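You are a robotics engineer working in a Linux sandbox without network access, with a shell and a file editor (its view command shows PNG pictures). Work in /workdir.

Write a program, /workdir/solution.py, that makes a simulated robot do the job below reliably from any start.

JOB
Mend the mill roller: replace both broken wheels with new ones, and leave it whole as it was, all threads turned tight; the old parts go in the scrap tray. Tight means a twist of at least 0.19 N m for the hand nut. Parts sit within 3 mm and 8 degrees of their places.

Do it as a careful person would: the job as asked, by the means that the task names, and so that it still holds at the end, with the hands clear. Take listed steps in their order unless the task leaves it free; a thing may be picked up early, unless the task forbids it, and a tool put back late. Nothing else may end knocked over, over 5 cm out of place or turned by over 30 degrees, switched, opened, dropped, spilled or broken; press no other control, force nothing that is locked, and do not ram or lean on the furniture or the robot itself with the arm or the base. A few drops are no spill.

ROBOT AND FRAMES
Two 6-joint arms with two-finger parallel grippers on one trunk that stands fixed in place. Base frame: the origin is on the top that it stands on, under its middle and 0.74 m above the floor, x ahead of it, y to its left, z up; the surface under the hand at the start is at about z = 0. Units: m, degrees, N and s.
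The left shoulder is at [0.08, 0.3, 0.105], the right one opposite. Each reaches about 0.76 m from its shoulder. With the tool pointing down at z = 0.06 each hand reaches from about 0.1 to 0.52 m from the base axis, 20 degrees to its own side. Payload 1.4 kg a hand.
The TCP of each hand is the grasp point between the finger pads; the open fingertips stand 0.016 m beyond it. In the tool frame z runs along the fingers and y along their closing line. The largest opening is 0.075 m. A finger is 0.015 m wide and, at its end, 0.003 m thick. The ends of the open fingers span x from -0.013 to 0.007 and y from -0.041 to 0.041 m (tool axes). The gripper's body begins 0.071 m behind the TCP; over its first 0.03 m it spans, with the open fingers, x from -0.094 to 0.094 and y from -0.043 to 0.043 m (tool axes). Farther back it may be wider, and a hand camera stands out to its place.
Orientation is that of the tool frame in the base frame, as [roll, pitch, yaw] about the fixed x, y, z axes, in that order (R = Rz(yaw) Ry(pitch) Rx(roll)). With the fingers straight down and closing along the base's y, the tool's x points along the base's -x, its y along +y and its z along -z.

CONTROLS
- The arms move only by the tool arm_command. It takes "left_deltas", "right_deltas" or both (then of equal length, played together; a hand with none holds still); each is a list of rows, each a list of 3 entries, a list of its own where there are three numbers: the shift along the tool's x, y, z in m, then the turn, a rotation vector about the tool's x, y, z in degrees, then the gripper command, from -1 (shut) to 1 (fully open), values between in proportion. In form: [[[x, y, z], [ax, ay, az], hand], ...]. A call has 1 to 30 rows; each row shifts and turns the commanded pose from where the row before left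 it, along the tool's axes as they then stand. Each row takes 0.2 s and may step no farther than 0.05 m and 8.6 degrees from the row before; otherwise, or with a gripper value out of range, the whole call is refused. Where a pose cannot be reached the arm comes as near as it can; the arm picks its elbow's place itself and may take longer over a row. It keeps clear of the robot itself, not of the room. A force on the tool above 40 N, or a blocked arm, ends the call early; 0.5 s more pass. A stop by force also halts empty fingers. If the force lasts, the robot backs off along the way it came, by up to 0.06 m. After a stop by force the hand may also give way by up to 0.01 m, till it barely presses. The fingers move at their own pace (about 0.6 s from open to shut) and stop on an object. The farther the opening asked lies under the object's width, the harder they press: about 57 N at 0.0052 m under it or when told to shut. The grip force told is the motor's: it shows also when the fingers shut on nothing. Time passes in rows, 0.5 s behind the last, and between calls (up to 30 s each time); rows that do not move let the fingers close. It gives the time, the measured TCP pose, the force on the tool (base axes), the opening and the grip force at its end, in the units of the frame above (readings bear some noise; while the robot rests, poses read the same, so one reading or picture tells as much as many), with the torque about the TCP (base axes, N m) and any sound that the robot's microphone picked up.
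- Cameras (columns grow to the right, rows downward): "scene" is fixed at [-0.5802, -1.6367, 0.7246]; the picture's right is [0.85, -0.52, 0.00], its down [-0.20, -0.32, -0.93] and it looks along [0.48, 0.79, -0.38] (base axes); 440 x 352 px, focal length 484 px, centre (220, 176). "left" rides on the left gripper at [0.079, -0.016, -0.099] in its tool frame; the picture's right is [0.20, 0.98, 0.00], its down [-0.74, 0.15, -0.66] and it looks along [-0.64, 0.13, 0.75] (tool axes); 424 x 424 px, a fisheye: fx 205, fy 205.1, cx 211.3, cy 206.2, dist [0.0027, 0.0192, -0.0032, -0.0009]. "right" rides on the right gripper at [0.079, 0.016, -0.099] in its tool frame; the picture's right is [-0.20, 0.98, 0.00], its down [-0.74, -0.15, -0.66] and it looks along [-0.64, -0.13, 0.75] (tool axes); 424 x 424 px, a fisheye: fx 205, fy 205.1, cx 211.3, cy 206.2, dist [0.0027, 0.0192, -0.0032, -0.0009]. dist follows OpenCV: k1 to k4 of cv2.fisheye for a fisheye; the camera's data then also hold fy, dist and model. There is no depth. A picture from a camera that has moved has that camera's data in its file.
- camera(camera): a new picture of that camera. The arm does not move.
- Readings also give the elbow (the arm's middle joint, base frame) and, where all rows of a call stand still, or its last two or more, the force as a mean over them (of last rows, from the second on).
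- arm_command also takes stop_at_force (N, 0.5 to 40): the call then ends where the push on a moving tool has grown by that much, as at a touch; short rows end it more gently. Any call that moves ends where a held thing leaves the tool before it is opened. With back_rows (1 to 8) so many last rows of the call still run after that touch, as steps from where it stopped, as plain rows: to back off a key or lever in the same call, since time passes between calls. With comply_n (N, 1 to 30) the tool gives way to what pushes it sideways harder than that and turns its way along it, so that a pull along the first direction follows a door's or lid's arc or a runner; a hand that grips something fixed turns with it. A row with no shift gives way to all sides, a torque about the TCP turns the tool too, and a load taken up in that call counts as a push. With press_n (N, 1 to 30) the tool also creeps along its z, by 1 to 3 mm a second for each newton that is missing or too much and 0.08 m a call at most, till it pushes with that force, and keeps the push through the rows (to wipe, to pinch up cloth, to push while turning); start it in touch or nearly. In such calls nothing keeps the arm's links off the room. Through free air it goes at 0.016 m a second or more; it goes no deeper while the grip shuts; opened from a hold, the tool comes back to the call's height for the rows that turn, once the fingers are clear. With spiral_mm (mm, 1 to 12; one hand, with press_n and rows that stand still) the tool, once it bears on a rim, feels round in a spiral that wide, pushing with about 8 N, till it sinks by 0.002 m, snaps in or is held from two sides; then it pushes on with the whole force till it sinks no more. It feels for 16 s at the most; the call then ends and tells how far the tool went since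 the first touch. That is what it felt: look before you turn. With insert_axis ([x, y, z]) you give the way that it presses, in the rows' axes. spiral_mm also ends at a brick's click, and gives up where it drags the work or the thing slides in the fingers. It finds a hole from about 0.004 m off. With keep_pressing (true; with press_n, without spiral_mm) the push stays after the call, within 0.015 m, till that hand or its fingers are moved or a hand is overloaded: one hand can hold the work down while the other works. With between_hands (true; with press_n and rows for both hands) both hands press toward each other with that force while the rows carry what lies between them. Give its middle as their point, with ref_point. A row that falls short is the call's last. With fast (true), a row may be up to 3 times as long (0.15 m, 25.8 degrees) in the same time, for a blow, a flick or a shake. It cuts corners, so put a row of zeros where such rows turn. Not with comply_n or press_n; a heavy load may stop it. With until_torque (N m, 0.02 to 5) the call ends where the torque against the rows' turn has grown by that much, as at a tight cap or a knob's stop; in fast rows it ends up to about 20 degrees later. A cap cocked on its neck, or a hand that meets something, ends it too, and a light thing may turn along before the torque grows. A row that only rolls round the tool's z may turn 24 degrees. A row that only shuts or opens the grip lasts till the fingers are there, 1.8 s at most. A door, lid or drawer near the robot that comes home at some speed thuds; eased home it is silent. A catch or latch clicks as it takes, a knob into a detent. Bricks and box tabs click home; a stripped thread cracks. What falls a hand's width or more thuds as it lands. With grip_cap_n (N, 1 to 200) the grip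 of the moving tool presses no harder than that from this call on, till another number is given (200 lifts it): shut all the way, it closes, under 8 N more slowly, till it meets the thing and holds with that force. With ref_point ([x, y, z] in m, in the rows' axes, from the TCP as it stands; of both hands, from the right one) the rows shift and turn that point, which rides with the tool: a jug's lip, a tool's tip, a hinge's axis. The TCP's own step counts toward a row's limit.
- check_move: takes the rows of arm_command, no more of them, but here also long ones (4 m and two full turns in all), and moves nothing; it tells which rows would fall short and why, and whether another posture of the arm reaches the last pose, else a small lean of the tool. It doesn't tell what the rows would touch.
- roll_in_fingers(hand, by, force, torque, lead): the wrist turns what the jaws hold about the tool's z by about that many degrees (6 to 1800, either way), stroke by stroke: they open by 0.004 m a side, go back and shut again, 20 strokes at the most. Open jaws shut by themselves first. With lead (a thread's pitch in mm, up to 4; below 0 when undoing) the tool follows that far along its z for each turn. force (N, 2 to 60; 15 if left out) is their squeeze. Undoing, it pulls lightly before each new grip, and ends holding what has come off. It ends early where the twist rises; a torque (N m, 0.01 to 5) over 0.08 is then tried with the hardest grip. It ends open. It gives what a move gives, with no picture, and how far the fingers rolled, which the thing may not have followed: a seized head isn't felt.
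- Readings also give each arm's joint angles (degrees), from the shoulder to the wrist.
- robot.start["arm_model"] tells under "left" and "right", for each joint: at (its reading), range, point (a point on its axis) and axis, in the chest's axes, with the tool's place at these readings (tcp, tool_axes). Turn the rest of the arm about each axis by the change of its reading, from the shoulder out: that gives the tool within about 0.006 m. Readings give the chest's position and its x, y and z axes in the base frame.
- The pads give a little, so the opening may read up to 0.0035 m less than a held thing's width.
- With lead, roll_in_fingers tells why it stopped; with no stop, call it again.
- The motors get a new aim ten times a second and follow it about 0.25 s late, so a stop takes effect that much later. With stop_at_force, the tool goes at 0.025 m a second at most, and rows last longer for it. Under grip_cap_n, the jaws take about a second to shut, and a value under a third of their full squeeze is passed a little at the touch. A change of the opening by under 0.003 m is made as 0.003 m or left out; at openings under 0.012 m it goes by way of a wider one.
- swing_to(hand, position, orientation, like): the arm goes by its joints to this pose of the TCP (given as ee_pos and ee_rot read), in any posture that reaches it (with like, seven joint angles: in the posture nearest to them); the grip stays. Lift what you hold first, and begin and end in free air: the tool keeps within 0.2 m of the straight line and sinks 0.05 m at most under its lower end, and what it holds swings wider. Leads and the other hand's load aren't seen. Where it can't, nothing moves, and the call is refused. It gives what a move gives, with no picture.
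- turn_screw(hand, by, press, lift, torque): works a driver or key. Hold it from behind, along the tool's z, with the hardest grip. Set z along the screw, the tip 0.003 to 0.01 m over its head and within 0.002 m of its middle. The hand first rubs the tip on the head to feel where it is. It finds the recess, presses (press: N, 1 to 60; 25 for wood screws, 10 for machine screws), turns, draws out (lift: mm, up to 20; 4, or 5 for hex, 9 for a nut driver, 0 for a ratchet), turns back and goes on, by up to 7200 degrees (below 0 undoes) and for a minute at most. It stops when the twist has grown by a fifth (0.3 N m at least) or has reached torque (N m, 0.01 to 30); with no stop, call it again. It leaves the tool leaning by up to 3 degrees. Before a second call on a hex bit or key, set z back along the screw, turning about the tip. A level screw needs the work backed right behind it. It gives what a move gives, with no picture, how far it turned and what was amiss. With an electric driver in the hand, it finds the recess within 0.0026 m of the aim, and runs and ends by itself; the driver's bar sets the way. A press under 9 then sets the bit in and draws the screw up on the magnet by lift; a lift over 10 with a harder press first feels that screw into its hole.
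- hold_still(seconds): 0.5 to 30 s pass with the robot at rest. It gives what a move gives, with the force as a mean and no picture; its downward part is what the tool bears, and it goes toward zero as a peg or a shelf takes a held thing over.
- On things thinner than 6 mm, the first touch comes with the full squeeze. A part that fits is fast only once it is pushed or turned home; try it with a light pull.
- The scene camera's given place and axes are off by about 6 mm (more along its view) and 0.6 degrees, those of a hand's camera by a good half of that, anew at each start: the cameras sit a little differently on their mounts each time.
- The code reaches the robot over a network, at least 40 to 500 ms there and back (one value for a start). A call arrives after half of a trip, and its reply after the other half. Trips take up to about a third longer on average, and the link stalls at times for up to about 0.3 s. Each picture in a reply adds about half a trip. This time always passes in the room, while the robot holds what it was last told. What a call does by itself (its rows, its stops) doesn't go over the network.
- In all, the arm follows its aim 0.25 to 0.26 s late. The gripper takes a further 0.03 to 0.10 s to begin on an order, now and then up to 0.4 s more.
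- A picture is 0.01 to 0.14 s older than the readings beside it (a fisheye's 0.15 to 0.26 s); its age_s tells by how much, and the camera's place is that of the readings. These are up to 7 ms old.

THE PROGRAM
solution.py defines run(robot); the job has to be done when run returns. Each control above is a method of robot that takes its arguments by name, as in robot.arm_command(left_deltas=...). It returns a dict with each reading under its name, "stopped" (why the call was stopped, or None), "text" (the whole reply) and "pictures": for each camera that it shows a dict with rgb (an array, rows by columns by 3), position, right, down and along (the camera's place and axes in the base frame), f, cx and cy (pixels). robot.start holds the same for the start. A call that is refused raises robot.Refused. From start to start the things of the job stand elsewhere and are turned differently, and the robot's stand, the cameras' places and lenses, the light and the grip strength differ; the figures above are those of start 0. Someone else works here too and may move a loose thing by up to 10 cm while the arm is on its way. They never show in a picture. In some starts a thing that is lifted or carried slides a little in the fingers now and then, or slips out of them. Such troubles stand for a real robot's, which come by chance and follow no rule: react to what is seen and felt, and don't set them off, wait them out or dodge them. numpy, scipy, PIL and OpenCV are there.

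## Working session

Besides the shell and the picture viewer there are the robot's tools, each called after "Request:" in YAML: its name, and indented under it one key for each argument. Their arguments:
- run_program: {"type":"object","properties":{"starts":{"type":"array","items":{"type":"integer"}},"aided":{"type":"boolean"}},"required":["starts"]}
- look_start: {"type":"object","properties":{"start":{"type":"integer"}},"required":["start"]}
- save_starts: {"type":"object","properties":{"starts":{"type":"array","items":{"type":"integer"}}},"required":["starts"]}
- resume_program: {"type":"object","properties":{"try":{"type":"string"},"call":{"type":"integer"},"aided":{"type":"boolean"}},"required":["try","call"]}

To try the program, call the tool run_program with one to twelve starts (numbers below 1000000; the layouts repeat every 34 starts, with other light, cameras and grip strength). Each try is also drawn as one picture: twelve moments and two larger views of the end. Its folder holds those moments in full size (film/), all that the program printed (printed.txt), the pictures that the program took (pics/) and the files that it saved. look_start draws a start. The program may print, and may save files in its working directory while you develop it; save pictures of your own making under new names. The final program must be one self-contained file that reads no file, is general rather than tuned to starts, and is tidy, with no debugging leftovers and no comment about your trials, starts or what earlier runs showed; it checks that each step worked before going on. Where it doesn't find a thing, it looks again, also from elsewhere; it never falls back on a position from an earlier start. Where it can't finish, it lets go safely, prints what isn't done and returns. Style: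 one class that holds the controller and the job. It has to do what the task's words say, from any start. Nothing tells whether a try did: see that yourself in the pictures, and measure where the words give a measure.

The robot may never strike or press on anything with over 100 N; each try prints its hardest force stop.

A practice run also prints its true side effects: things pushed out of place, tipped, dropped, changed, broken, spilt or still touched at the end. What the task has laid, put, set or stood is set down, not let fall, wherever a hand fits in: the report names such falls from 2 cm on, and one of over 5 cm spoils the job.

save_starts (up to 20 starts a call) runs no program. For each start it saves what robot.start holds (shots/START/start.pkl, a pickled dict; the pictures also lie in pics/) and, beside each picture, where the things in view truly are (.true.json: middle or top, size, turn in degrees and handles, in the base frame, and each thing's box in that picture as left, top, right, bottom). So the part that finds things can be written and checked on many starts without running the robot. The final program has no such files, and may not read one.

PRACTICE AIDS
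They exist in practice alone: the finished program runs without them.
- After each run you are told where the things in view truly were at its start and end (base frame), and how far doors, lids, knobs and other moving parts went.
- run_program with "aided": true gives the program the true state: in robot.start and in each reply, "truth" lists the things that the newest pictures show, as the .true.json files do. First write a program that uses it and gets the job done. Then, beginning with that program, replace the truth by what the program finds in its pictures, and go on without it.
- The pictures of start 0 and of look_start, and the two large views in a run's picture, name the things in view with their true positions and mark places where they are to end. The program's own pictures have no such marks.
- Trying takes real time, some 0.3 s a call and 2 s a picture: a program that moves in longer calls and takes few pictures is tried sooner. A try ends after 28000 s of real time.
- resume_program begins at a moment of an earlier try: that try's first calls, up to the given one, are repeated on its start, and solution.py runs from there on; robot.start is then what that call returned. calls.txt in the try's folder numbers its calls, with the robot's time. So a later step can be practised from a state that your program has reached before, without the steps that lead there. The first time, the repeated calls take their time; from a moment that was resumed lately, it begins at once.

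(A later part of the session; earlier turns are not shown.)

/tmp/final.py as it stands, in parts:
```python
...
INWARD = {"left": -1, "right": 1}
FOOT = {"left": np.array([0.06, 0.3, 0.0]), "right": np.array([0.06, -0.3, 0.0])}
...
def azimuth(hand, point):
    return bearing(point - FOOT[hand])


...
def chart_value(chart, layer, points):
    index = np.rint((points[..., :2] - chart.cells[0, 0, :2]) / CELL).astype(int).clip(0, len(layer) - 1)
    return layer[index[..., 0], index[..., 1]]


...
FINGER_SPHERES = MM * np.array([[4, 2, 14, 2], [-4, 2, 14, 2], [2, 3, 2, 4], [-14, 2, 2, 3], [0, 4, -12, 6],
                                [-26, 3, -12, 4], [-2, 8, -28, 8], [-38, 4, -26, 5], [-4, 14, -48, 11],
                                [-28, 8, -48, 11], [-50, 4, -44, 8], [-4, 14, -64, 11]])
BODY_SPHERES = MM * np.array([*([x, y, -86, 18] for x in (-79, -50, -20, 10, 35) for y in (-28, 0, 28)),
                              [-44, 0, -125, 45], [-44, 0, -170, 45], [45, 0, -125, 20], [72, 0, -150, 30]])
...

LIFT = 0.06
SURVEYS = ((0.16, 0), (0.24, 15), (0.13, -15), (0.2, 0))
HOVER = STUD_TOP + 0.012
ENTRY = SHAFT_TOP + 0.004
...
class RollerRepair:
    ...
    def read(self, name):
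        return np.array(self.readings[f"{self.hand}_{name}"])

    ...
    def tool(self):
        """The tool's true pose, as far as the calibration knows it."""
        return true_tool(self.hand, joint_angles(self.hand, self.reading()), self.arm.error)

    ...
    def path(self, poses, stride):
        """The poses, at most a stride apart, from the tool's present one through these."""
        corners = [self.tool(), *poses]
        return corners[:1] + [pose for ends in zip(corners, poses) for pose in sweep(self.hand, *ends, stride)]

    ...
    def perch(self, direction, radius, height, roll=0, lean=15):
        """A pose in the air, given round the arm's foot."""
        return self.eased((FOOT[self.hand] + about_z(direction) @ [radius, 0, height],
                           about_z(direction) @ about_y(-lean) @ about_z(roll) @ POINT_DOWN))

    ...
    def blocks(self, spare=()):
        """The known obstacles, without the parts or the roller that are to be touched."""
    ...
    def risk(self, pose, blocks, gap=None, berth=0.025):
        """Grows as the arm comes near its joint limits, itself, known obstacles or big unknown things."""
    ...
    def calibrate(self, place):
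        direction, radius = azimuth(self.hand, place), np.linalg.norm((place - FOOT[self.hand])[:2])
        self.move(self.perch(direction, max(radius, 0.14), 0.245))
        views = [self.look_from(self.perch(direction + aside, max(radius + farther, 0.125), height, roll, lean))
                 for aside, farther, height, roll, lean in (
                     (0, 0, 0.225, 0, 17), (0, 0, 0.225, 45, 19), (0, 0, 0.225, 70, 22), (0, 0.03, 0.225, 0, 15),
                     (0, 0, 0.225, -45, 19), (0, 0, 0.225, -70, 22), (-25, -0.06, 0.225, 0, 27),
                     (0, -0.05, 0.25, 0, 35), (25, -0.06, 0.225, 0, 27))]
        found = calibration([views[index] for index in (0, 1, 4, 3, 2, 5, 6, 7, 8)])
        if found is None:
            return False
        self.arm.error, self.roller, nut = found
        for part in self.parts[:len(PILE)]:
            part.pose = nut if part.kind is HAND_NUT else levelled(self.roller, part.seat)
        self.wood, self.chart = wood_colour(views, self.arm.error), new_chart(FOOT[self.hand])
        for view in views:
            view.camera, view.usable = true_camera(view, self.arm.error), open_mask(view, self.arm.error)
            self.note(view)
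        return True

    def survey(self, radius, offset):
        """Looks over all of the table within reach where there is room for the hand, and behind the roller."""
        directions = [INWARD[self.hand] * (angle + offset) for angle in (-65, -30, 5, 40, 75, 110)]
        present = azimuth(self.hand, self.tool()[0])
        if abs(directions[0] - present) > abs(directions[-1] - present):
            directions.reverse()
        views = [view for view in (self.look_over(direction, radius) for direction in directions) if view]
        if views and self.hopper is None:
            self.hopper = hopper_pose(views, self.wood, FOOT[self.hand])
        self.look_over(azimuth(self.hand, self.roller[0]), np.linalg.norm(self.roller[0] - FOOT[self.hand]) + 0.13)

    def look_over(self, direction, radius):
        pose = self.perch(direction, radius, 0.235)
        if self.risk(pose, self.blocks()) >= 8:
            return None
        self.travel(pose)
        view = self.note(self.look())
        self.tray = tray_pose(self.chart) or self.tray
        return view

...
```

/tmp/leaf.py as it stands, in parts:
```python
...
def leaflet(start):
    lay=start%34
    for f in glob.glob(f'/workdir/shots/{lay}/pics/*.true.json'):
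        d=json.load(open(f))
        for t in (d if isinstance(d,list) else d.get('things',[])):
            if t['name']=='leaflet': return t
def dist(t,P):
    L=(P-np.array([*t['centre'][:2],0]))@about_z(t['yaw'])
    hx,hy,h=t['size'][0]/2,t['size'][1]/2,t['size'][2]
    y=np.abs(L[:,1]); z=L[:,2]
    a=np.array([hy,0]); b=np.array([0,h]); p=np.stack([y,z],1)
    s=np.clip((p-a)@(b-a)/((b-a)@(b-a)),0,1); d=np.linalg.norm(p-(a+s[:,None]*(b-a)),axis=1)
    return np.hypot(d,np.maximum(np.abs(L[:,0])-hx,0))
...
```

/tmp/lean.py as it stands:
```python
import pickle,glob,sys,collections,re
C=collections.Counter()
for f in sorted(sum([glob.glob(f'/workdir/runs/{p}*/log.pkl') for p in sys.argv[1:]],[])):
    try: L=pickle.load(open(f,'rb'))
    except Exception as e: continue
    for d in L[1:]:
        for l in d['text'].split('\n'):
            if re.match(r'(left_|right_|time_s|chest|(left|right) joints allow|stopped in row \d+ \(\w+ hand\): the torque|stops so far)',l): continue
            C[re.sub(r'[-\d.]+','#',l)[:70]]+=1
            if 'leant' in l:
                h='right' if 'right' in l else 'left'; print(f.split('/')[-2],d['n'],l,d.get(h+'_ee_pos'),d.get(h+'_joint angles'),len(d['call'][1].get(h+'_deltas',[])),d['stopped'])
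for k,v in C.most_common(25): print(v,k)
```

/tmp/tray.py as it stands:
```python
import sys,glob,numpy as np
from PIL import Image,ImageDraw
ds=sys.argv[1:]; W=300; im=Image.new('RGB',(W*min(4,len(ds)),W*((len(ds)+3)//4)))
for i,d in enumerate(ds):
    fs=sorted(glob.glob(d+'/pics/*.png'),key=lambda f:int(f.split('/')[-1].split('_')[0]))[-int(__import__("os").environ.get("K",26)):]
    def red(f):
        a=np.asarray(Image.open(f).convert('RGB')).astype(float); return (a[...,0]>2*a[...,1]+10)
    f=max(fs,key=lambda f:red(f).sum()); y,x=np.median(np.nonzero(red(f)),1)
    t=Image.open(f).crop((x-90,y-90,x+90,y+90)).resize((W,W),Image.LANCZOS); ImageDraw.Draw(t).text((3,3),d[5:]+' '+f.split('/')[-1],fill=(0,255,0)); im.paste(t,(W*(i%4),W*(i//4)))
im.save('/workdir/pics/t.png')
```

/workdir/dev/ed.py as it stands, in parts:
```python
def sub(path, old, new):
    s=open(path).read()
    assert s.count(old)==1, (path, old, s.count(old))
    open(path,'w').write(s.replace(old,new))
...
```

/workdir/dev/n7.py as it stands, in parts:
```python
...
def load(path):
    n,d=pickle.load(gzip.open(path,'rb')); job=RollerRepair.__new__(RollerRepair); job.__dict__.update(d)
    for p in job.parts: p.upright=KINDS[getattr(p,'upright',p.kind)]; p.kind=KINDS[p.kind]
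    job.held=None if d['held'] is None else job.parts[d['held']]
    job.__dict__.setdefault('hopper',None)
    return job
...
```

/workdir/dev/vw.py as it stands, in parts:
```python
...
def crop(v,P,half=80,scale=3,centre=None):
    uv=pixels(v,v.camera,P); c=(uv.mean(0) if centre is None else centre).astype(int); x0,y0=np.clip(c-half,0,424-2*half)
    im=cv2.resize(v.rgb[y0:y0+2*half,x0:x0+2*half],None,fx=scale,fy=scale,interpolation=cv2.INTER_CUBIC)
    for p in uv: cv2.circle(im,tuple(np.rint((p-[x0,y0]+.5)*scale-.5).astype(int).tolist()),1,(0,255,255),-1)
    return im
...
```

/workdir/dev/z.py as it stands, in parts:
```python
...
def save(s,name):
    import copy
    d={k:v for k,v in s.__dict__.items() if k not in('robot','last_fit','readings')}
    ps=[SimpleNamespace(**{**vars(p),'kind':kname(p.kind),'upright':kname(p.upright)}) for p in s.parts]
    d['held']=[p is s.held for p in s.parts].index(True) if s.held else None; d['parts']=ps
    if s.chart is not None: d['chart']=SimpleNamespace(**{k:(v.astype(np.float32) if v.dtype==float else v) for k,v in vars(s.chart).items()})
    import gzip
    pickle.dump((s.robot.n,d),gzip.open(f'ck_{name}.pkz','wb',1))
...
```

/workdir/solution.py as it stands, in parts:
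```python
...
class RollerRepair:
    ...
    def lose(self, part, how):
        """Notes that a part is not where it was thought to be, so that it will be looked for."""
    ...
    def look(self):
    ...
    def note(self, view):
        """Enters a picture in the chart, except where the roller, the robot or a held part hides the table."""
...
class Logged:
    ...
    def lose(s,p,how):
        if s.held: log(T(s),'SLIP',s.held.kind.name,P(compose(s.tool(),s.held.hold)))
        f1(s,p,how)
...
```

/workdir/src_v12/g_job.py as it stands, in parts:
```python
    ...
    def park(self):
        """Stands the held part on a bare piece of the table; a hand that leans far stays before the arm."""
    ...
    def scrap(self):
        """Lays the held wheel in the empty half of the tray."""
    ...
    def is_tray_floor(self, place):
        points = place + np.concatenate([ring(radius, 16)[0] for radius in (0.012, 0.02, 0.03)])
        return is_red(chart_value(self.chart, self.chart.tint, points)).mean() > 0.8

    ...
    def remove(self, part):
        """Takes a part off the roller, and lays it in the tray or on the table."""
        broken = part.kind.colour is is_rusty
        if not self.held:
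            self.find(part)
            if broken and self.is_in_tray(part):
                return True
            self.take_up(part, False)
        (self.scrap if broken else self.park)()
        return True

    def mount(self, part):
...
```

View /workdir/pics/t.png

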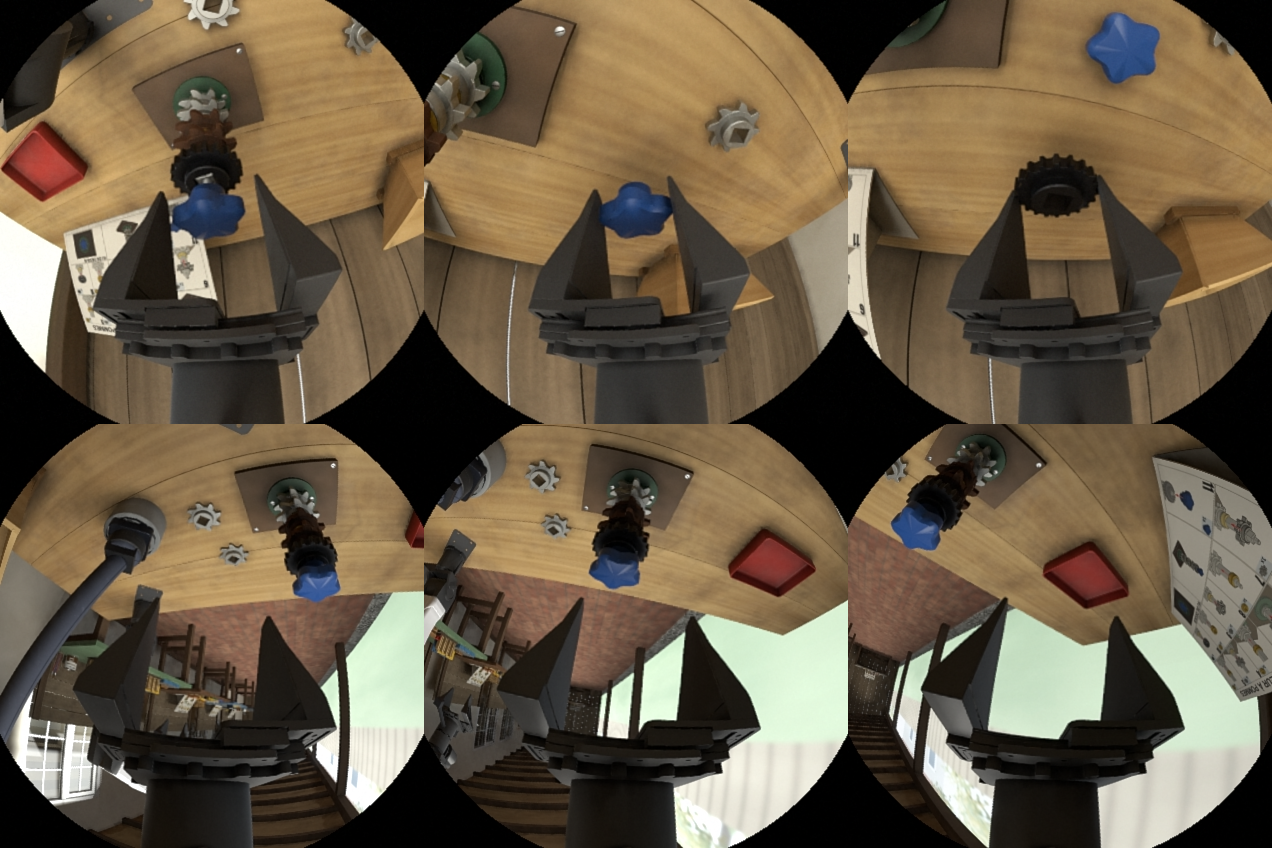

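```bash
cd /workdir && python3 - <<'E'
from PIL import Image
fs=['runs/060_start1029/pics/339_right.png','runs/059_start864/pics/049_left.png','runs/060_start1022/pics/041_left.png']
import os,glob
if not os.path.exists(fs[2]): fs[2]=sorted(glob.glob('runs/060_start1022/pics/04*_left.png'))[0]
im=Image.new('RGB',(424*3,424))
for i,f in enumerate(fs): im.paste(Image.open(f).convert('RGB'),(424*(i%3),0))
im.save('/workdir/pics/t.png')
E
```

```text
(no output)
```

View /workdir/pics/t.png

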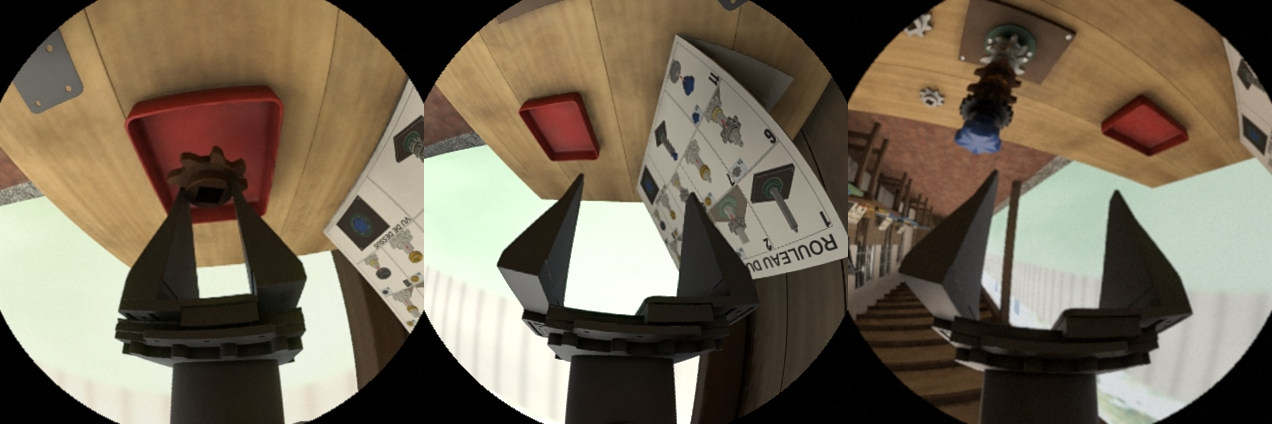

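```bash
cd /workdir && cat > /tmp/e.py <<'E'
exec(open('/workdir/dev/ed.py').read())
p='/workdir/src/f_seeing.py'
sub(p,'''        """Looks over all of the table within reach where there is room for the hand, and behind the roller."""
        directions = [INWARD[self.hand] * (angle + offset) for angle in (-65, -30, 5, 40, 75, 110)]
        present = azimuth(self.hand, self.tool()[0])
        if abs(directions[0] - present) > abs(directions[-1] - present):
            directions.reverse()
''','''        """Looks over the table within reach, from the robot's middle outward, and then behind the roller."""
        directions = [INWARD[self.hand] * (angle + offset) for angle in (110, 75, 40, 5, -30, -65)]
''')
sub(p,'''    def look_over(self, direction, radius):
        pose = self.perch(direction, radius, 0.235)
''','''    def look_over(self, direction, radius):
        """Charts the table from so far out, or from nearer in if something big stands there; None without room."""
        for reach in (*np.arange(radius, NEAREST, -0.02), NEAREST):
            pose = self.perch(direction, reach, 0.235)
            if chart_value(self.chart, self.chart.open, pose[0]) > 0.04:
                break
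''')
sub(p,"max(radius + farther, 0.125)","max(radius + farther, NEAREST)")
sub('/workdir/src/e_motion.py',"LIFT = 0.06\n","LIFT = 0.06\nNEAREST = 0.125\n")
E
python3 /tmp/e.py; cat src/*.py > /tmp/final.py; python3 dev/lint.py /tmp/final.py | tail -2; ./mk.sh dev/z.py dev/z1.py
cat > /tmp/q.py <<'E'
import sys; sys.argv=sys.argv[:1]
exec(open('/tmp/leaf.py').read())
exec(open('/workdir/dev/n7.py').read().split("\nif __name")[0])
import re
best={}
for run in sorted(glob.glob('runs/05[2-9]_*')+glob.glob('runs/06*')):
    c=glob.glob(run+'/ck_remove0_*.pkz')
    if c: best[int(run.split('start')[1])%34]=sorted(c)[0]
for lay in sorted(best):
    job=load(best[lay]); t=leaflet(lay); h=job.hand; job.readings={h+'_finger_gap':0.075}; out=[]
    looks=[(INWARD[h]*(a+o),r) for r,o in SURVEYS for a in (110,75,40,5,-30,-65)]+[(azimuth(h,job.roller[0]),np.linalg.norm(job.roller[0]-FOOT[h])+0.13)]
    for k,(direction,radius) in enumerate(looks):
        for reach in (*np.arange(radius, NEAREST, -0.02), NEAREST):
            pose=job.perch(direction,reach,0.235)
            if chart_value(job.chart,job.chart.open,pose[0])>0.04: break
        def clear(pose):
            finger=FINGER_SPHERES+[0,.0375,0,0]; S=np.array([*BODY_SPHERES,*finger,*finger*[1,-1,1,1]])
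            return 1000*(dist(t,pose[0]+S[:,:3]@pose[1].T)-S[:,3]).min()
        r=job.risk(pose,job.blocks()); c0=clear(job.perch(direction,radius,0.235)); r0=job.risk(job.perch(direction,radius,0.235),job.blocks())
        if (reach<radius and (k<6 or k==24)) or min(c0,clear(pose))<25 or (r>=8)!=(r0>=8): out.append('%d/%.2f>%.3f r%.0f>%.0f c%d>%d'%(direction*INWARD[h],radius,reach,r0,r,c0,clear(pose)))
    print(lay,h[0],' | '.join(out))
E
python3 /tmp/q.py
```

```text
1910 lines; long: []
[]
0 r 
1 r 125/0.24>0.140 r17>1 c407>308
2 l -65/0.16>0.125 r3>2 c0>17 | -50/0.24>0.125 r3>2 c6>43 | -65/0.20>0.125 r3>2 c-7>17
3 r 
4 r 125/0.24>0.140 r1170>2 c496>414
5 r 125/0.24>0.160 r1130>2 c496>439
6 r 125/0.24>0.160 r1395>1 c516>435Traceback (most recent call last):
  File "/tmp/q.py", line 19, in <module>
    r=job.risk(pose,job.blocks()); c0=clear(job.perch(direction,radius,0.235)); r0=job.risk(job.perch(direction,radius,0.235),job.blocks())
                                      ~~~~~^^^^^^^^^^^^^^^^^^^^^^^^^^^^^^^^^^^
  File "/tmp/q.py", line 18, in clear
    return 1000*(dist(t,pose[0]+S[:,:3]@pose[1].T)-S[:,3]).min()
                 ~~~~^^^^^^^^^^^^^^^^^^^^^^^^^^^^^
  File "<string>", line 10, in dist
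TypeError: 'NoneType' object is not subscriptable
```

```bash
cd /workdir && sed -i 's/^    job=load(best\[lay\]); t=leaflet(lay);/    job=load(best[lay]); t=leaflet(lay) or leaflet(0);/; s/or (r>=8)!=(r0>=8)/or (r>=8 and r0<8)/' /tmp/q.py && python3 /tmp/q.py | grep "/"
```

```text
2 l -65/0.16>0.125 r3>2 c0>17 | -50/0.24>0.125 r3>2 c6>43 | -65/0.20>0.125 r3>2 c-7>17
7 r -30/0.16>0.125 r2>1 c204>234
14 l -30/0.16>0.125 r3>2 c50>49 | -65/0.16>0.125 r2>2 c7>30 | -50/0.24>0.125 r3>1 c-4>15 | -45/0.13>0.125 r2>2 c18>20 | -80/0.13>0.130 r2>2 c12>12 | -65/0.20>0.125 r3>2 c8>30
17 l -30/0.16>0.125 r2>3 c69>70 | -65/0.16>0.125 r2>2 c-3>6 | -50/0.24>0.125 r3>3 c-3>30 | -80/0.13>0.125 r3>3 c14>17 | -65/0.20>0.125 r3>2 c-1>6
28 r 33/0.32>0.216 r2>1 c23>105
```

Request:
run_program:
  starts: [1056,1034,1037,1048,1061,1032,1035,1036,1038,1039,1040,1041]

```text
start 1056: the program ran to its end; ended at 1096 s after 570 calls; force stops 0; side effects: none; picture: runs/061_start1056/film.png
truly, at the start (base frame, m): crusher wheel middle [0.194, 0.159, 0.034], turned 45.0 degrees; crusher wheel middle [0.194, 0.159, 0.061], turned 45.0 degrees; crusher wheel middle [0.093, 0.054, 0.009], turned -16.0 degrees; crusher wheel middle [0.235, -0.048, 0.009], turned 17.0 degrees; drive gear middle [0.194, 0.159, 0.141], turned 45.0 degrees; hand nut middle [0.196, 0.158, 0.163], turned 45.0 degrees; broken wheel middle [0.194, 0.159, 0.088], turned 45.0 degrees; broken wheel middle [0.194, 0.159, 0.115], turned 45.0 degrees; scrap top [0.431, 0.346, 0.004], turned 45.0 degrees; scrap tray middle [0.431, 0.346, 0.015], turned 45.0 degrees; leaflet middle [0.248, 0.577, 0.133], turned 30.0 degrees
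truly, at the end (base frame, m): crusher wheel middle [0.194, 0.159, 0.034], turned 45.0 degrees; crusher wheel middle [0.194, 0.159, 0.061], turned 45.0 degrees; crusher wheel middle [0.195, 0.159, 0.115], turned 45.0 degrees; crusher wheel middle [0.194, 0.159, 0.088], turned 45.0 degrees; drive gear middle [0.194, 0.159, 0.141], turned 47.0 degrees; hand nut middle [0.196, 0.16, 0.163], turned 106.0 degrees; broken wheel middle [0.412, 0.321, 0.013], turned 108.0 degrees; broken wheel middle [0.46, 0.376, 0.013], turned 115.0 degrees; scrap tray middle [0.431, 0.346, 0.015], turned 45.0 degrees; leaflet middle [0.248, 0.577, 0.133], turned 30.0 degrees
Trying again: the new wheel slipped out of the fingers
The roller is mended.

start 1034: the program ran to its end; ended at 993 s after 562 calls; force stops 0; side effects: none; picture: runs/061_start1034/film.png
truly, at the start (base frame, m): crusher wheel middle [0.185, 0.003, 0.009], turned 86.0 degrees; scrap top [0.431, 0.346, 0.004], turned 45.0 degrees; scrap tray middle [0.431, 0.346, 0.015], turned 45.0 degrees; leaflet middle [0.29, 0.573, 0.133], turned 33.0 degrees
truly, at the end (base frame, m): crusher wheel middle [0.194, 0.159, 0.034], turned 45.0 degrees; crusher wheel middle [0.194, 0.159, 0.061], turned 45.0 degrees; crusher wheel middle [0.195, 0.159, 0.115], turned 135.0 degrees; crusher wheel middle [0.194, 0.159, 0.088], turned 135.0 degrees; drive gear middle [0.195, 0.159, 0.141], turned 45.0 degrees; hand nut middle [0.196, 0.158, 0.163], turned 60.0 degrees; scrap tray middle [0.431, 0.346, 0.015], turned 45.0 degrees
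The roller is mended.

start 1037: the program ran to its end; ended at 1039 s after 568 calls; force stops 0; side effects: none; picture: runs/061_start1037/film.png
truly, at the start (base frame, m): crusher wheel middle [0.194, 0.159, 0.034], turned 45.0 degrees; crusher wheel middle [0.194, 0.159, 0.061], turned 45.0 degrees; crusher wheel middle [0.169, -0.071, 0.009], turned -46.0 degrees; crusher wheel middle [0.277, 0.035, 0.009], turned 134.0 degrees; drive gear middle [0.194, 0.159, 0.141], turned 45.0 degrees; hand nut middle [0.196, 0.158, 0.163], turned 45.0 degrees; broken wheel middle [0.194, 0.159, 0.088], turned 45.0 degrees; broken wheel middle [0.194, 0.159, 0.115], turned 45.0 degrees; scrap top [0.431, 0.346, 0.004], turned 45.0 degrees; scrap tray middle [0.431, 0.346, 0.015], turned 45.0 degrees; leaflet middle [0.247, 0.558, 0.133], turned 29.0 degrees
truly, at the end (base frame, m): crusher wheel middle [0.194, 0.159, 0.034], turned 45.0 degrees; crusher wheel middle [0.194, 0.159, 0.061], turned 45.0 degrees; crusher wheel middle [0.195, 0.159, 0.115], turned -45.0 degrees; crusher wheel middle [0.195, 0.159, 0.088], turned 135.0 degrees; drive gear middle [0.195, 0.159, 0.141], turned 46.0 degrees; hand nut middle [0.195, 0.158, 0.163], turned 28.0 degrees; broken wheel middle [0.411, 0.321, 0.013], turned 109.0 degrees; broken wheel middle [0.46, 0.371, 0.013], turned 115.0 degrees; scrap top [0.431, 0.346, 0.004], turned 45.0 degrees; scrap tray middle [0.431, 0.346, 0.015], turned 45.0 degrees; leaflet middle [0.247, 0.558, 0.133], turned 29.0 degrees
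The roller is mended.

start 1048: the program ran to its end; ended at 1227 s after 672 calls; force stops 0; side effects: none; picture: runs/061_start1048/film.png
truly, at the start (base frame, m): crusher wheel middle [0.225, -0.2, 0.034], turned -90.0 degrees; crusher wheel middle [0.225, -0.2, 0.061], turned -90.0 degrees; crusher wheel middle [0.176, 0.016, 0.009], turned -91.0 degrees; crusher wheel middle [0.276, 0.044, 0.009], turned 100.0 degrees; drive gear middle [0.225, -0.2, 0.141], turned -90.0 degrees; hand nut middle [0.223, -0.2, 0.163], turned -90.0 degrees; broken wheel middle [0.225, -0.2, 0.088], turned -90.0 degrees; broken wheel middle [0.225, -0.2, 0.115], turned -90.0 degrees; scrap top [0.19, -0.5, 0.004], turned -90.0 degrees; leaflet middle [0.429, -0.362, 0.133], turned -81.0 degrees; apple mill hopper middle [0.5, 0.24, 0.072], turned -82.0 degrees; scrap tray middle [0.19, -0.5, 0.015], turned -90.0 degrees
truly, at the end (base frame, m): crusher wheel middle [0.225, -0.2, 0.034], turned -90.0 degrees; crusher wheel middle [0.225, -0.2, 0.061], turned -90.0 degrees; crusher wheel middle [0.225, -0.2, 0.115], turned 180.0 degrees; crusher wheel middle [0.225, -0.2, 0.088], turned 90.0 degrees; drive gear middle [0.225, -0.2, 0.141], turned -90.0 degrees; hand nut middle [0.224, -0.201, 0.163], turned -57.0 degrees; broken wheel middle [0.191, -0.539, 0.013], turned -159.0 degrees; leaflet middle [0.429, -0.362, 0.133], turned -81.0 degrees; scrap tray middle [0.19, -0.5, 0.015], turned -90.0 degrees; apple mill hopper middle [0.5, 0.24, 0.072], turned -82.0 degrees
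The roller is mended.

start 1061: the program ran to its end; ended at 2118 s after 1084 calls; force stops 0; side effects: none; picture: runs/061_start1061/film.png
truly, at the start (base frame, m): crusher wheel middle [0.125, -0.2, 0.034], turned -90.0 degrees; crusher wheel middle [0.125, -0.2, 0.061], turned -90.0 degrees; crusher wheel middle [0.174, 0.209, 0.009], turned -49.0 degrees; crusher wheel middle [0.069, -0.078, 0.009], turned 1.0 degrees; drive gear middle [0.125, -0.2, 0.141], turned -90.0 degrees; hand nut middle [0.123, -0.2, 0.163], turned -90.0 degrees; broken wheel middle [0.125, -0.2, 0.088], turned -90.0 degrees; broken wheel middle [0.125, -0.2, 0.115], turned -90.0 degrees; scrap top [0.09, -0.5, 0.004], turned -90.0 degrees; apple mill hopper middle [0.398, 0.24, 0.072], turned -82.0 degrees; leaflet middle [0.336, -0.543, 0.133], turned -76.0 degrees; scrap tray middle [0.09, -0.5, 0.015], turned -90.0 degrees
truly, at the end (base frame, m): crusher wheel middle [0.125, -0.2, 0.034], turned -90.0 degrees; crusher wheel middle [0.125, -0.2, 0.061], turned -90.0 degrees; crusher wheel middle [0.125, -0.2, 0.088], turned -90.0 degrees; crusher wheel middle [0.125, -0.2, 0.115], turned -1.0 degrees; drive gear middle [0.125, -0.2, 0.141], turned -89.0 degrees; hand nut middle [0.124, -0.201, 0.163], turned -39.0 degrees; broken wheel middle [0.089, -0.465, 0.013], turned -162.0 degrees; broken wheel middle [0.092, -0.537, 0.013], turned 160.0 degrees; scrap top [0.09, -0.5, 0.004], turned -90.0 degrees; apple mill hopper middle [0.398, 0.24, 0.072], turned -82.0 degrees
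The roller is mended.

start 1032: the program ran to its end; ended at 1166 s after 574 calls; force stops 0; side effects: none; picture: runs/061_start1032/film.png
truly, at the start (base frame, m): crusher wheel middle [0.225, -0.15, 0.034], turned -90.0 degrees; crusher wheel middle [0.225, -0.15, 0.061], turned -90.0 degrees; crusher wheel middle [0.407, 0.015, 0.009], turned 116.0 degrees; crusher wheel middle [0.263, 0.073, 0.009], turned 9.0 degrees; drive gear middle [0.225, -0.15, 0.141], turned -90.0 degrees; hand nut middle [0.223, -0.15, 0.163], turned -90.0 degrees; broken wheel middle [0.225, -0.15, 0.088], turned -90.0 degrees; broken wheel middle [0.225, -0.15, 0.115], turned -90.0 degrees; scrap top [0.19, -0.45, 0.004], turned -90.0 degrees; leaflet middle [0.5, -0.28, 0.133], turned -93.0 degrees; apple mill hopper middle [0.5, 0.29, 0.072], turned -82.0 degrees; scrap tray middle [0.19, -0.45, 0.015], turned -90.0 degrees
truly, at the end (base frame, m): crusher wheel middle [0.225, -0.15, 0.034], turned -90.0 degrees; crusher wheel middle [0.225, -0.15, 0.061], turned -90.0 degrees; crusher wheel middle [0.225, -0.15, 0.115], turned 179.0 degrees; crusher wheel middle [0.225, -0.15, 0.088], turned 0.0 degrees; drive gear middle [0.225, -0.15, 0.141], turned -89.0 degrees; hand nut middle [0.224, -0.152, 0.163], turned -24.0 degrees; broken wheel middle [0.194, -0.415, 0.013], turned 160.0 degrees; broken wheel middle [0.194, -0.487, 0.013], turned 162.0 degrees; scrap top [0.19, -0.45, 0.004], turned -90.0 degrees; leaflet middle [0.5, -0.28, 0.133], turned -93.0 degrees; scrap tray middle [0.19, -0.45, 0.015], turned -90.0 degrees; apple mill hopper middle [0.5, 0.29, 0.072], turned -82.0 degrees
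Trying again: the spacer is not where it was
The roller is mended.

start 1035: the program ran to its end; ended at 1008 s after 544 calls; force stops 0; side effects: none; picture: runs/061_start1035/film.png
truly, at the start (base frame, m): crusher wheel middle [0.225, -0.2, 0.034], turned -90.0 degrees; spacer middle [0.225, -0.2, 0.048], turned -90.0 degrees; crusher wheel middle [0.225, -0.2, 0.061], turned -90.0 degrees; spacer middle [0.225, -0.2, 0.075], turned -90.0 degrees; crusher wheel middle [0.173, -0.074, 0.009], turned -34.0 degrees; spacer middle [0.225, -0.2, 0.101], turned -90.0 degrees; crusher wheel middle [0.326, 0.019, 0.009], turned 35.0 degrees; spacer middle [0.225, -0.2, 0.128], turned -90.0 degrees; drive gear middle [0.225, -0.2, 0.141], turned -90.0 degrees; hand nut middle [0.223, -0.2, 0.163], turned -90.0 degrees; broken wheel middle [0.225, -0.2, 0.088], turned -90.0 degrees; broken wheel middle [0.225, -0.2, 0.115], turned -90.0 degrees; apple mill hopper middle [0.5, 0.24, 0.072], turned -82.0 degrees; leaflet middle [0.464, -0.431, 0.133], turned -97.0 degrees; scrap tray middle [0.19, -0.5, 0.015], turned -90.0 degrees
truly, at the end (base frame, m): crusher wheel middle [0.225, -0.2, 0.034], turned -90.0 degrees; spacer middle [0.225, -0.2, 0.048], turned -90.0 degrees; crusher wheel middle [0.225, -0.2, 0.061], turned -90.0 degrees; spacer middle [0.225, -0.2, 0.075], turned -90.0 degrees; crusher wheel middle [0.225, -0.2, 0.088], turned -90.0 degrees; spacer middle [0.225, -0.2, 0.101], turned -90.0 degrees; crusher wheel middle [0.225, -0.2, 0.115], turned 0.0 degrees; spacer middle [0.225, -0.2, 0.128], turned -90.0 degrees; drive gear middle [0.225, -0.2, 0.141], turned -89.0 degrees; hand nut middle [0.223, -0.2, 0.163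], turned -74.0 degrees; broken wheel middle [0.193, -0.465, 0.013], turned 163.0 degrees; broken wheel middle [0.195, -0.534, 0.013], turned 159.0 degrees; leaflet middle [0.464, -0.431, 0.133], turned -97.0 degrees; scrap tray middle [0.19, -0.5, 0.015], turned -90.0 degrees; apple mill hopper middle [0.5, 0.24, 0.072], turned -82.0 degrees
The roller is mended.

start 1036: the program ran to its end; ended at 1125 s after 555 calls; force stops 0; side effects: none; picture: runs/061_start1036/film.png
truly, at the start (base frame, m): crusher wheel middle [0.225, -0.2, 0.034], turned -90.0 degrees; spacer middle [0.225, -0.2, 0.048], turned -90.0 degrees; crusher wheel middle [0.225, -0.2, 0.061], turned -90.0 degrees; spacer middle [0.225, -0.2, 0.075], turned -90.0 degrees; crusher wheel middle [0.154, -0.053, 0.009], turned -32.0 degrees; spacer middle [0.225, -0.2, 0.101], turned -90.0 degrees; spacer middle [0.225, -0.2, 0.128], turned -90.0 degrees; drive gear middle [0.225, -0.2, 0.141], turned -90.0 degrees; hand nut middle [0.223, -0.2, 0.163], turned -90.0 degrees; broken wheel middle [0.225, -0.2, 0.088], turned -90.0 degrees; broken wheel middle [0.225, -0.2, 0.115], turned -90.0 degrees; scrap top [0.19, -0.5, 0.004], turned -90.0 degrees; leaflet middle [0.429, -0.423, 0.133], turned -102.0 degrees; apple mill hopper middle [0.5, 0.24, 0.072], turned -82.0 degrees; scrap tray middle [0.19, -0.5, 0.015], turned -90.0 degrees
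truly, at the end (base frame, m): crusher wheel middle [0.225, -0.2, 0.034], turned -90.0 degrees; spacer middle [0.225, -0.2, 0.048], turned -90.0 degrees; crusher wheel middle [0.225, -0.2, 0.061], turned -90.0 degrees; spacer middle [0.225, -0.2, 0.075], turned -90.0 degrees; crusher wheel middle [0.225, -0.2, 0.088], turned -90.0 degrees; spacer middle [0.225, -0.2, 0.101], turned -88.0 degrees; crusher wheel middle [0.225, -0.2, 0.115], turned 0.0 degrees; spacer middle [0.225, -0.2, 0.128], turned -90.0 degrees; drive gear middle [0.225, -0.2, 0.141], turned -89.0 degrees; hand nut middle [0.223, -0.2, 0.163], turned -82.0 degrees; leaflet middle [0.429, -0.423, 0.133], turned -102.0 degrees; scrap tray middle [0.19, -0.5, 0.015], turned -90.0 degrees; apple mill hopper middle [0.5, 0.24, 0.072], turned -82.0 degrees
Trying again: the spacer slipped out of the fingers
The roller is mended.

start 1038: the program ran to its end; ended at 1052 s after 554 calls; force stops 0; side effects: none; picture: runs/061_start1038/film.png
truly, at the start (base frame, m): crusher wheel middle [0.225, -0.2, 0.034], turned -90.0 degrees; crusher wheel middle [0.225, -0.2, 0.061], turned -90.0 degrees; crusher wheel middle [0.134, -0.204, 0.009], turned -57.0 degrees; crusher wheel middle [0.27, -0.032, 0.009], turned 5.0 degrees; drive gear middle [0.225, -0.2, 0.141], turned -90.0 degrees; hand nut middle [0.223, -0.2, 0.163], turned -90.0 degrees; broken wheel middle [0.225, -0.2, 0.088], turned -90.0 degrees; broken wheel middle [0.225, -0.2, 0.115], turned -90.0 degrees; apple mill hopper middle [0.5, 0.24, 0.072], turned -82.0 degrees; leaflet middle [0.422, -0.556, 0.133], turned -75.0 degrees; scrap tray middle [0.19, -0.5, 0.015], turned -90.0 degrees
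truly, at the end (base frame, m): crusher wheel middle [0.225, -0.2, 0.034], turned -90.0 degrees; crusher wheel middle [0.225, -0.2, 0.061], turned -90.0 degrees; crusher wheel middle [0.225, -0.2, 0.088], turned 0.0 degrees; crusher wheel middle [0.225, -0.2, 0.115], turned -1.0 degrees; drive gear middle [0.225, -0.2, 0.141], turned -89.0 degrees; hand nut middle [0.224, -0.201, 0.163], turned -36.0 degrees; broken wheel middle [0.191, -0.467, 0.013], turned 158.0 degrees; broken wheel middle [0.191, -0.537, 0.013], turned 164.0 degrees; scrap tray middle [0.19, -0.5, 0.015], turned -90.0 degrees; apple mill hopper middle [0.5, 0.24, 0.072], turned -82.0 degrees; leaflet middle [0.422, -0.556, 0.133], turned -75.0 degrees
The roller is mended.

start 1039: the program ran to its end; ended at 1143 s after 602 calls; force stops 0; side effects: none; picture: runs/061_start1039/film.png
truly, at the start (base frame, m): crusher wheel middle [0.225, -0.2, 0.034], turned -90.0 degrees; crusher wheel middle [0.225, -0.2, 0.061], turned -90.0 degrees; crusher wheel middle [0.312, -0.021, 0.009], turned -42.0 degrees; crusher wheel middle [0.176, 0.021, 0.009], turned -148.0 degrees; drive gear middle [0.225, -0.2, 0.141], turned -90.0 degrees; hand nut middle [0.223, -0.2, 0.163], turned -90.0 degrees; broken wheel middle [0.225, -0.2, 0.088], turned -90.0 degrees; broken wheel middle [0.225, -0.2, 0.115], turned -90.0 degrees; scrap top [0.19, -0.5, 0.004], turned -90.0 degrees; leaflet middle [0.428, -0.457, 0.133], turned -103.0 degrees; apple mill hopper middle [0.5, 0.24, 0.072], turned -82.0 degrees; scrap tray middle [0.19, -0.5, 0.015], turned -90.0 degrees
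truly, at the end (base frame, m): crusher wheel middle [0.225, -0.2, 0.034], turned -90.0 degrees; crusher wheel middle [0.225, -0.2, 0.061], turned -90.0 degrees; crusher wheel middle [0.225, -0.2, 0.115], turned -90.0 degrees; crusher wheel middle [0.225, -0.2, 0.088], turned 180.0 degrees; drive gear middle [0.225, -0.2, 0.141], turned -89.0 degrees; hand nut middle [0.224, -0.199, 0.163], turned -134.0 degrees; broken wheel middle [0.192, -0.533, 0.013], turned 135.0 degrees; broken wheel middle [0.193, -0.463, 0.013], turned 160.0 degrees; scrap top [0.19, -0.5, 0.004], turned -90.0 degrees; leaflet middle [0.428, -0.457, 0.133], turned -103.0 degrees; scrap tray middle [0.19, -0.5, 0.015], turned -90.0 degrees
The roller is mended.

start 1040: the program ran to its end; ended at 1069 s after 576 calls; force stops 0; side effects: none; picture: runs/061_start1040/film.png
truly, at the start (base frame, m): crusher wheel middle [0.225, -0.2, 0.034], turned -90.0 degrees; crusher wheel middle [0.225, -0.2, 0.061], turned -90.0 degrees; spacer middle [0.225, -0.2, 0.075], turned -90.0 degrees; crusher wheel middle [0.371, 0.017, 0.009], turned -169.0 degrees; spacer middle [0.225, -0.2, 0.101], turned -90.0 degrees; spacer middle [0.225, -0.2, 0.128], turned -90.0 degrees; drive gear middle [0.225, -0.2, 0.141], turned -90.0 degrees; hand nut middle [0.223, -0.2, 0.163], turned -89.0 degrees; broken wheel middle [0.225, -0.2, 0.088], turned -90.0 degrees; broken wheel middle [0.225, -0.2, 0.115], turned -90.0 degrees; scrap top [0.19, -0.5, 0.004], turned -90.0 degrees; apple mill hopper middle [0.5, 0.24, 0.072], turned -82.0 degrees; leaflet middle [0.434, -0.521, 0.133], turned -79.0 degrees; scrap tray middle [0.19, -0.5, 0.015], turned -90.0 degrees
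truly, at the end (base frame, m): crusher wheel middle [0.225, -0.2, 0.034], turned -90.0 degrees; crusher wheel middle [0.225, -0.2, 0.061], turned -90.0 degrees; spacer middle [0.225, -0.2, 0.075], turned -90.0 degrees; crusher wheel middle [0.225, -0.2, 0.115], turned 179.0 degrees; spacer middle [0.225, -0.2, 0.101], turned -91.0 degrees; crusher wheel middle [0.225, -0.2, 0.088], turned 0.0 degrees; spacer middle [0.225, -0.2, 0.128], turned -90.0 degrees; drive gear middle [0.225, -0.2, 0.141], turned -89.0 degrees; hand nut middle [0.224, -0.202, 0.163], turned -27.0 degrees; broken wheel middle [0.19, -0.468, 0.013], turned 157.0 degrees; broken wheel middle [0.19, -0.539, 0.013], turned 161.0 degrees; scrap top [0.19, -0.5, 0.004], turned -90.0 degrees; scrap tray middle [0.19, -0.5, 0.015], turned -90.0 degrees; leaflet middle [0.434, -0.521, 0.133], turned -79.0 degrees
Trying again: the broken wheel slipped out of the fingers
Trying again: the broken wheel slipped out of the fingers
The roller is mended.

start 1041: the program ran to its end; ended at 1258 s after 651 calls; force stops 0; side effects: none; picture: runs/061_start1041/film.png
truly, at the start (base frame, m): crusher wheel middle [0.225, -0.2, 0.034], turned -90.0 degrees; crusher wheel middle [0.225, -0.2, 0.061], turned -90.0 degrees; crusher wheel middle [0.382, -0.219, 0.009], turned -63.0 degrees; crusher wheel middle [0.239, 0.038, 0.009], turned 154.0 degrees; drive gear middle [0.225, -0.2, 0.141], turned -90.0 degrees; hand nut middle [0.223, -0.2, 0.163], turned -90.0 degrees; broken wheel middle [0.225, -0.2, 0.088], turned -90.0 degrees; broken wheel middle [0.225, -0.2, 0.115], turned -90.0 degrees; scrap top [0.19, -0.5, 0.004], turned -90.0 degrees; apple mill hopper middle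 [0.5, 0.24, 0.072], turned -82.0 degrees; leaflet middle [0.421, -0.571, 0.133], turned -104.0 degrees; scrap tray middle [0.19, -0.5, 0.015], turned -90.0 degrees
truly, at the end (base frame, m): crusher wheel middle [0.225, -0.2, 0.034], turned -90.0 degrees; crusher wheel middle [0.225, -0.2, 0.061], turned -90.0 degrees; crusher wheel middle [0.225, -0.2, 0.115], turned -91.0 degrees; crusher wheel middle [0.225, -0.2, 0.088], turned 90.0 degrees; drive gear middle [0.225, -0.2, 0.141], turned -90.0 degrees; hand nut middle [0.223, -0.2, 0.163], turned -88.0 degrees; broken wheel middle [0.196, -0.536, 0.013], turned 151.0 degrees; broken wheel middle [0.194, -0.465, 0.013], turned 161.0 degrees; scrap top [0.19, -0.5, 0.004], turned -90.0 degrees; scrap tray middle [0.19, -0.5, 0.015], turned -90.0 degrees; apple mill hopper middle [0.5, 0.24, 0.072], turned -82.0 degrees
The roller is mended.
```

```bash
cd /workdir && K=44 python3 /tmp/tray.py runs/061_start1034 runs/061_start1036 runs/061_start1048 runs/060_start1029; N=2 python3 /tmp/leaf.py runs/061_* | grep -B1 "^  " | grep -v "^--"; python3 /tmp/lean.py 061; for d in runs/061_*; do echo $d $(grep "turn " $d/trace.txt | tail -1 | grep -o "T [0-9.]*"); done
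```

```text
runs/061_start1034
   13 43 left 2 21 50 [0.116 0.433 0.227]
   16 41 left 6 21 50 [0.116 0.429 0.227]
runs/061_start1037
   11 41 left 5 21 50 [0.084 0.435 0.227]
   18 43 left 0 21 50 [0.094 0.433 0.228]
runs/061_start1056
   21 33 left 8 45 50 [0.053 0.44  0.315]
   21 43 left 11 21 50 [0.082 0.433 0.216]
1103 taken
3 stopped in row # (right hand): the held thing left the tool; the comma
1 stopped in row # (right hand): the force on the tool changed by as muc
1 stopped in row # (left hand): the held thing left the tool; the comman
1 right hand out of reach, approached as far as the arm can: row # (row 
runs/061_start1032 T 0.78
runs/061_start1034 T 0.84
runs/061_start1035 T 0.81
runs/061_start1036 T 0.66
runs/061_start1037 T 0.60
runs/061_start1038 T 0.61
runs/061_start1039 T 0.65
runs/061_start1040 T 0.75
runs/061_start1041 T 0.68
runs/061_start1048 T 0.70
runs/061_start1056 T 0.60
runs/061_start1061 T 0.58
```

View /workdir/pics/t.png

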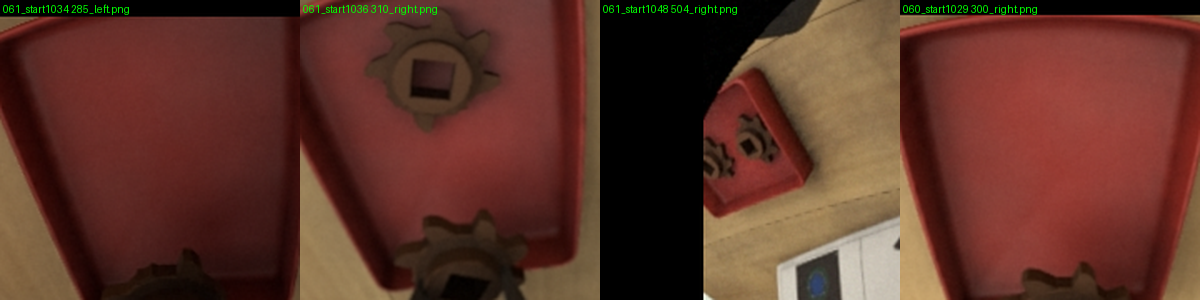

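```bash
cd /workdir && cat > /tmp/e.py <<'E'
exec(open('/workdir/dev/ed.py').read())
sub('/workdir/src/g_job.py','''        (self.scrap if broken else self.park)()
        return True
''','''        if broken:
            self.scrap()
            self.note(self.look())
            if self.is_tray_floor(part.pose[0]):
                self.lose(part, "is not in the tray")
        else:
            self.park()
        return True
''')
E
python3 /tmp/e.py; rm -rf src_v12; cp -r src src_v12; cat src/*.py > solution.py; python3 dev/lint.py solution.py; python3 -m py_compile solution.py; grep -n "open(\|pickle\|import os\|truth\|print(" solution.py; md5sum solution.py
grep -h "press (4,) {} (.* [4-8]\.[0-9]|" runs/061_start1034/trace.txt runs/060_start1029/trace.txt runs/061_start1036/trace.txt; grep -h "survey tray" runs/061_start1034/trace.txt runs/060_start1029/trace.txt runs/061_start1036/trace.txt; K=22 python3 /tmp/tray.py runs/061_start1034 runs/061_start1036; python3 - <<'E'
from PIL import Image
a=Image.open('/workdir/pics/t.png'); b=Image.open('/workdir/runs/060_start1029/pics/339_right.png').crop((120,80,300,260)).resize((300,300),Image.LANCZOS)
im=Image.new('RGB',(900,300)); im.paste(a,(0,0)); im.paste(b,(600,0)); im.save('/workdir/pics/t.png')
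E
```

```text
unused: ['__init__']
dups: []
unused in finger_outline {'eye'}
unused in upturned_wheel_outline {'eye'}
unused in broken_wheel_outline {'eye'}
1916 lines; long: []
[]
1895:                print(f"Trying again: {trouble}")
1897:                print(f"Giving up: {trouble}")
1911:        print(f"Not done: {', '.join(left)}." if left else "The roller is mended.")
7dea91868e677a030a227d9a2a25d951  solution.py
 248  431s press (4,) {} (451.4 374.3 7.3|115.6 t0.2) [-0.2  0.3  4.3]
 282  492s press (4,) {} (403.9 325.8 8.6|109.6 t0.2) [-0.4  1.3  4.7]
 259  512s press (4,) {} (180.3 -537.4 4.6|162.1 t0.3) [-0.1  0.2  7.3]
 295  585s press (4,) {} (180.6 -466.2 7.1|161.3 t0.2) [-1.1  1.   6. ]
 238  479s press (4,) {} (200.4 -465.3 7.2|-19.4 t0.0) [-0.8  1.3  2.6]
 269  547s press (4,) {} (200.8 -534.7 7.4|-29.0 t0.2) [-0.5  0.9  4.2]
  44   70s survey tray (427.0 350.0 0.0|45.0 t0.0)
  44   75s survey tray (180.1 -502.4 0.0|90.0 t0.0)
  44   76s survey tray (200.3 -499.8 0.0|90.0 t0.0)
```

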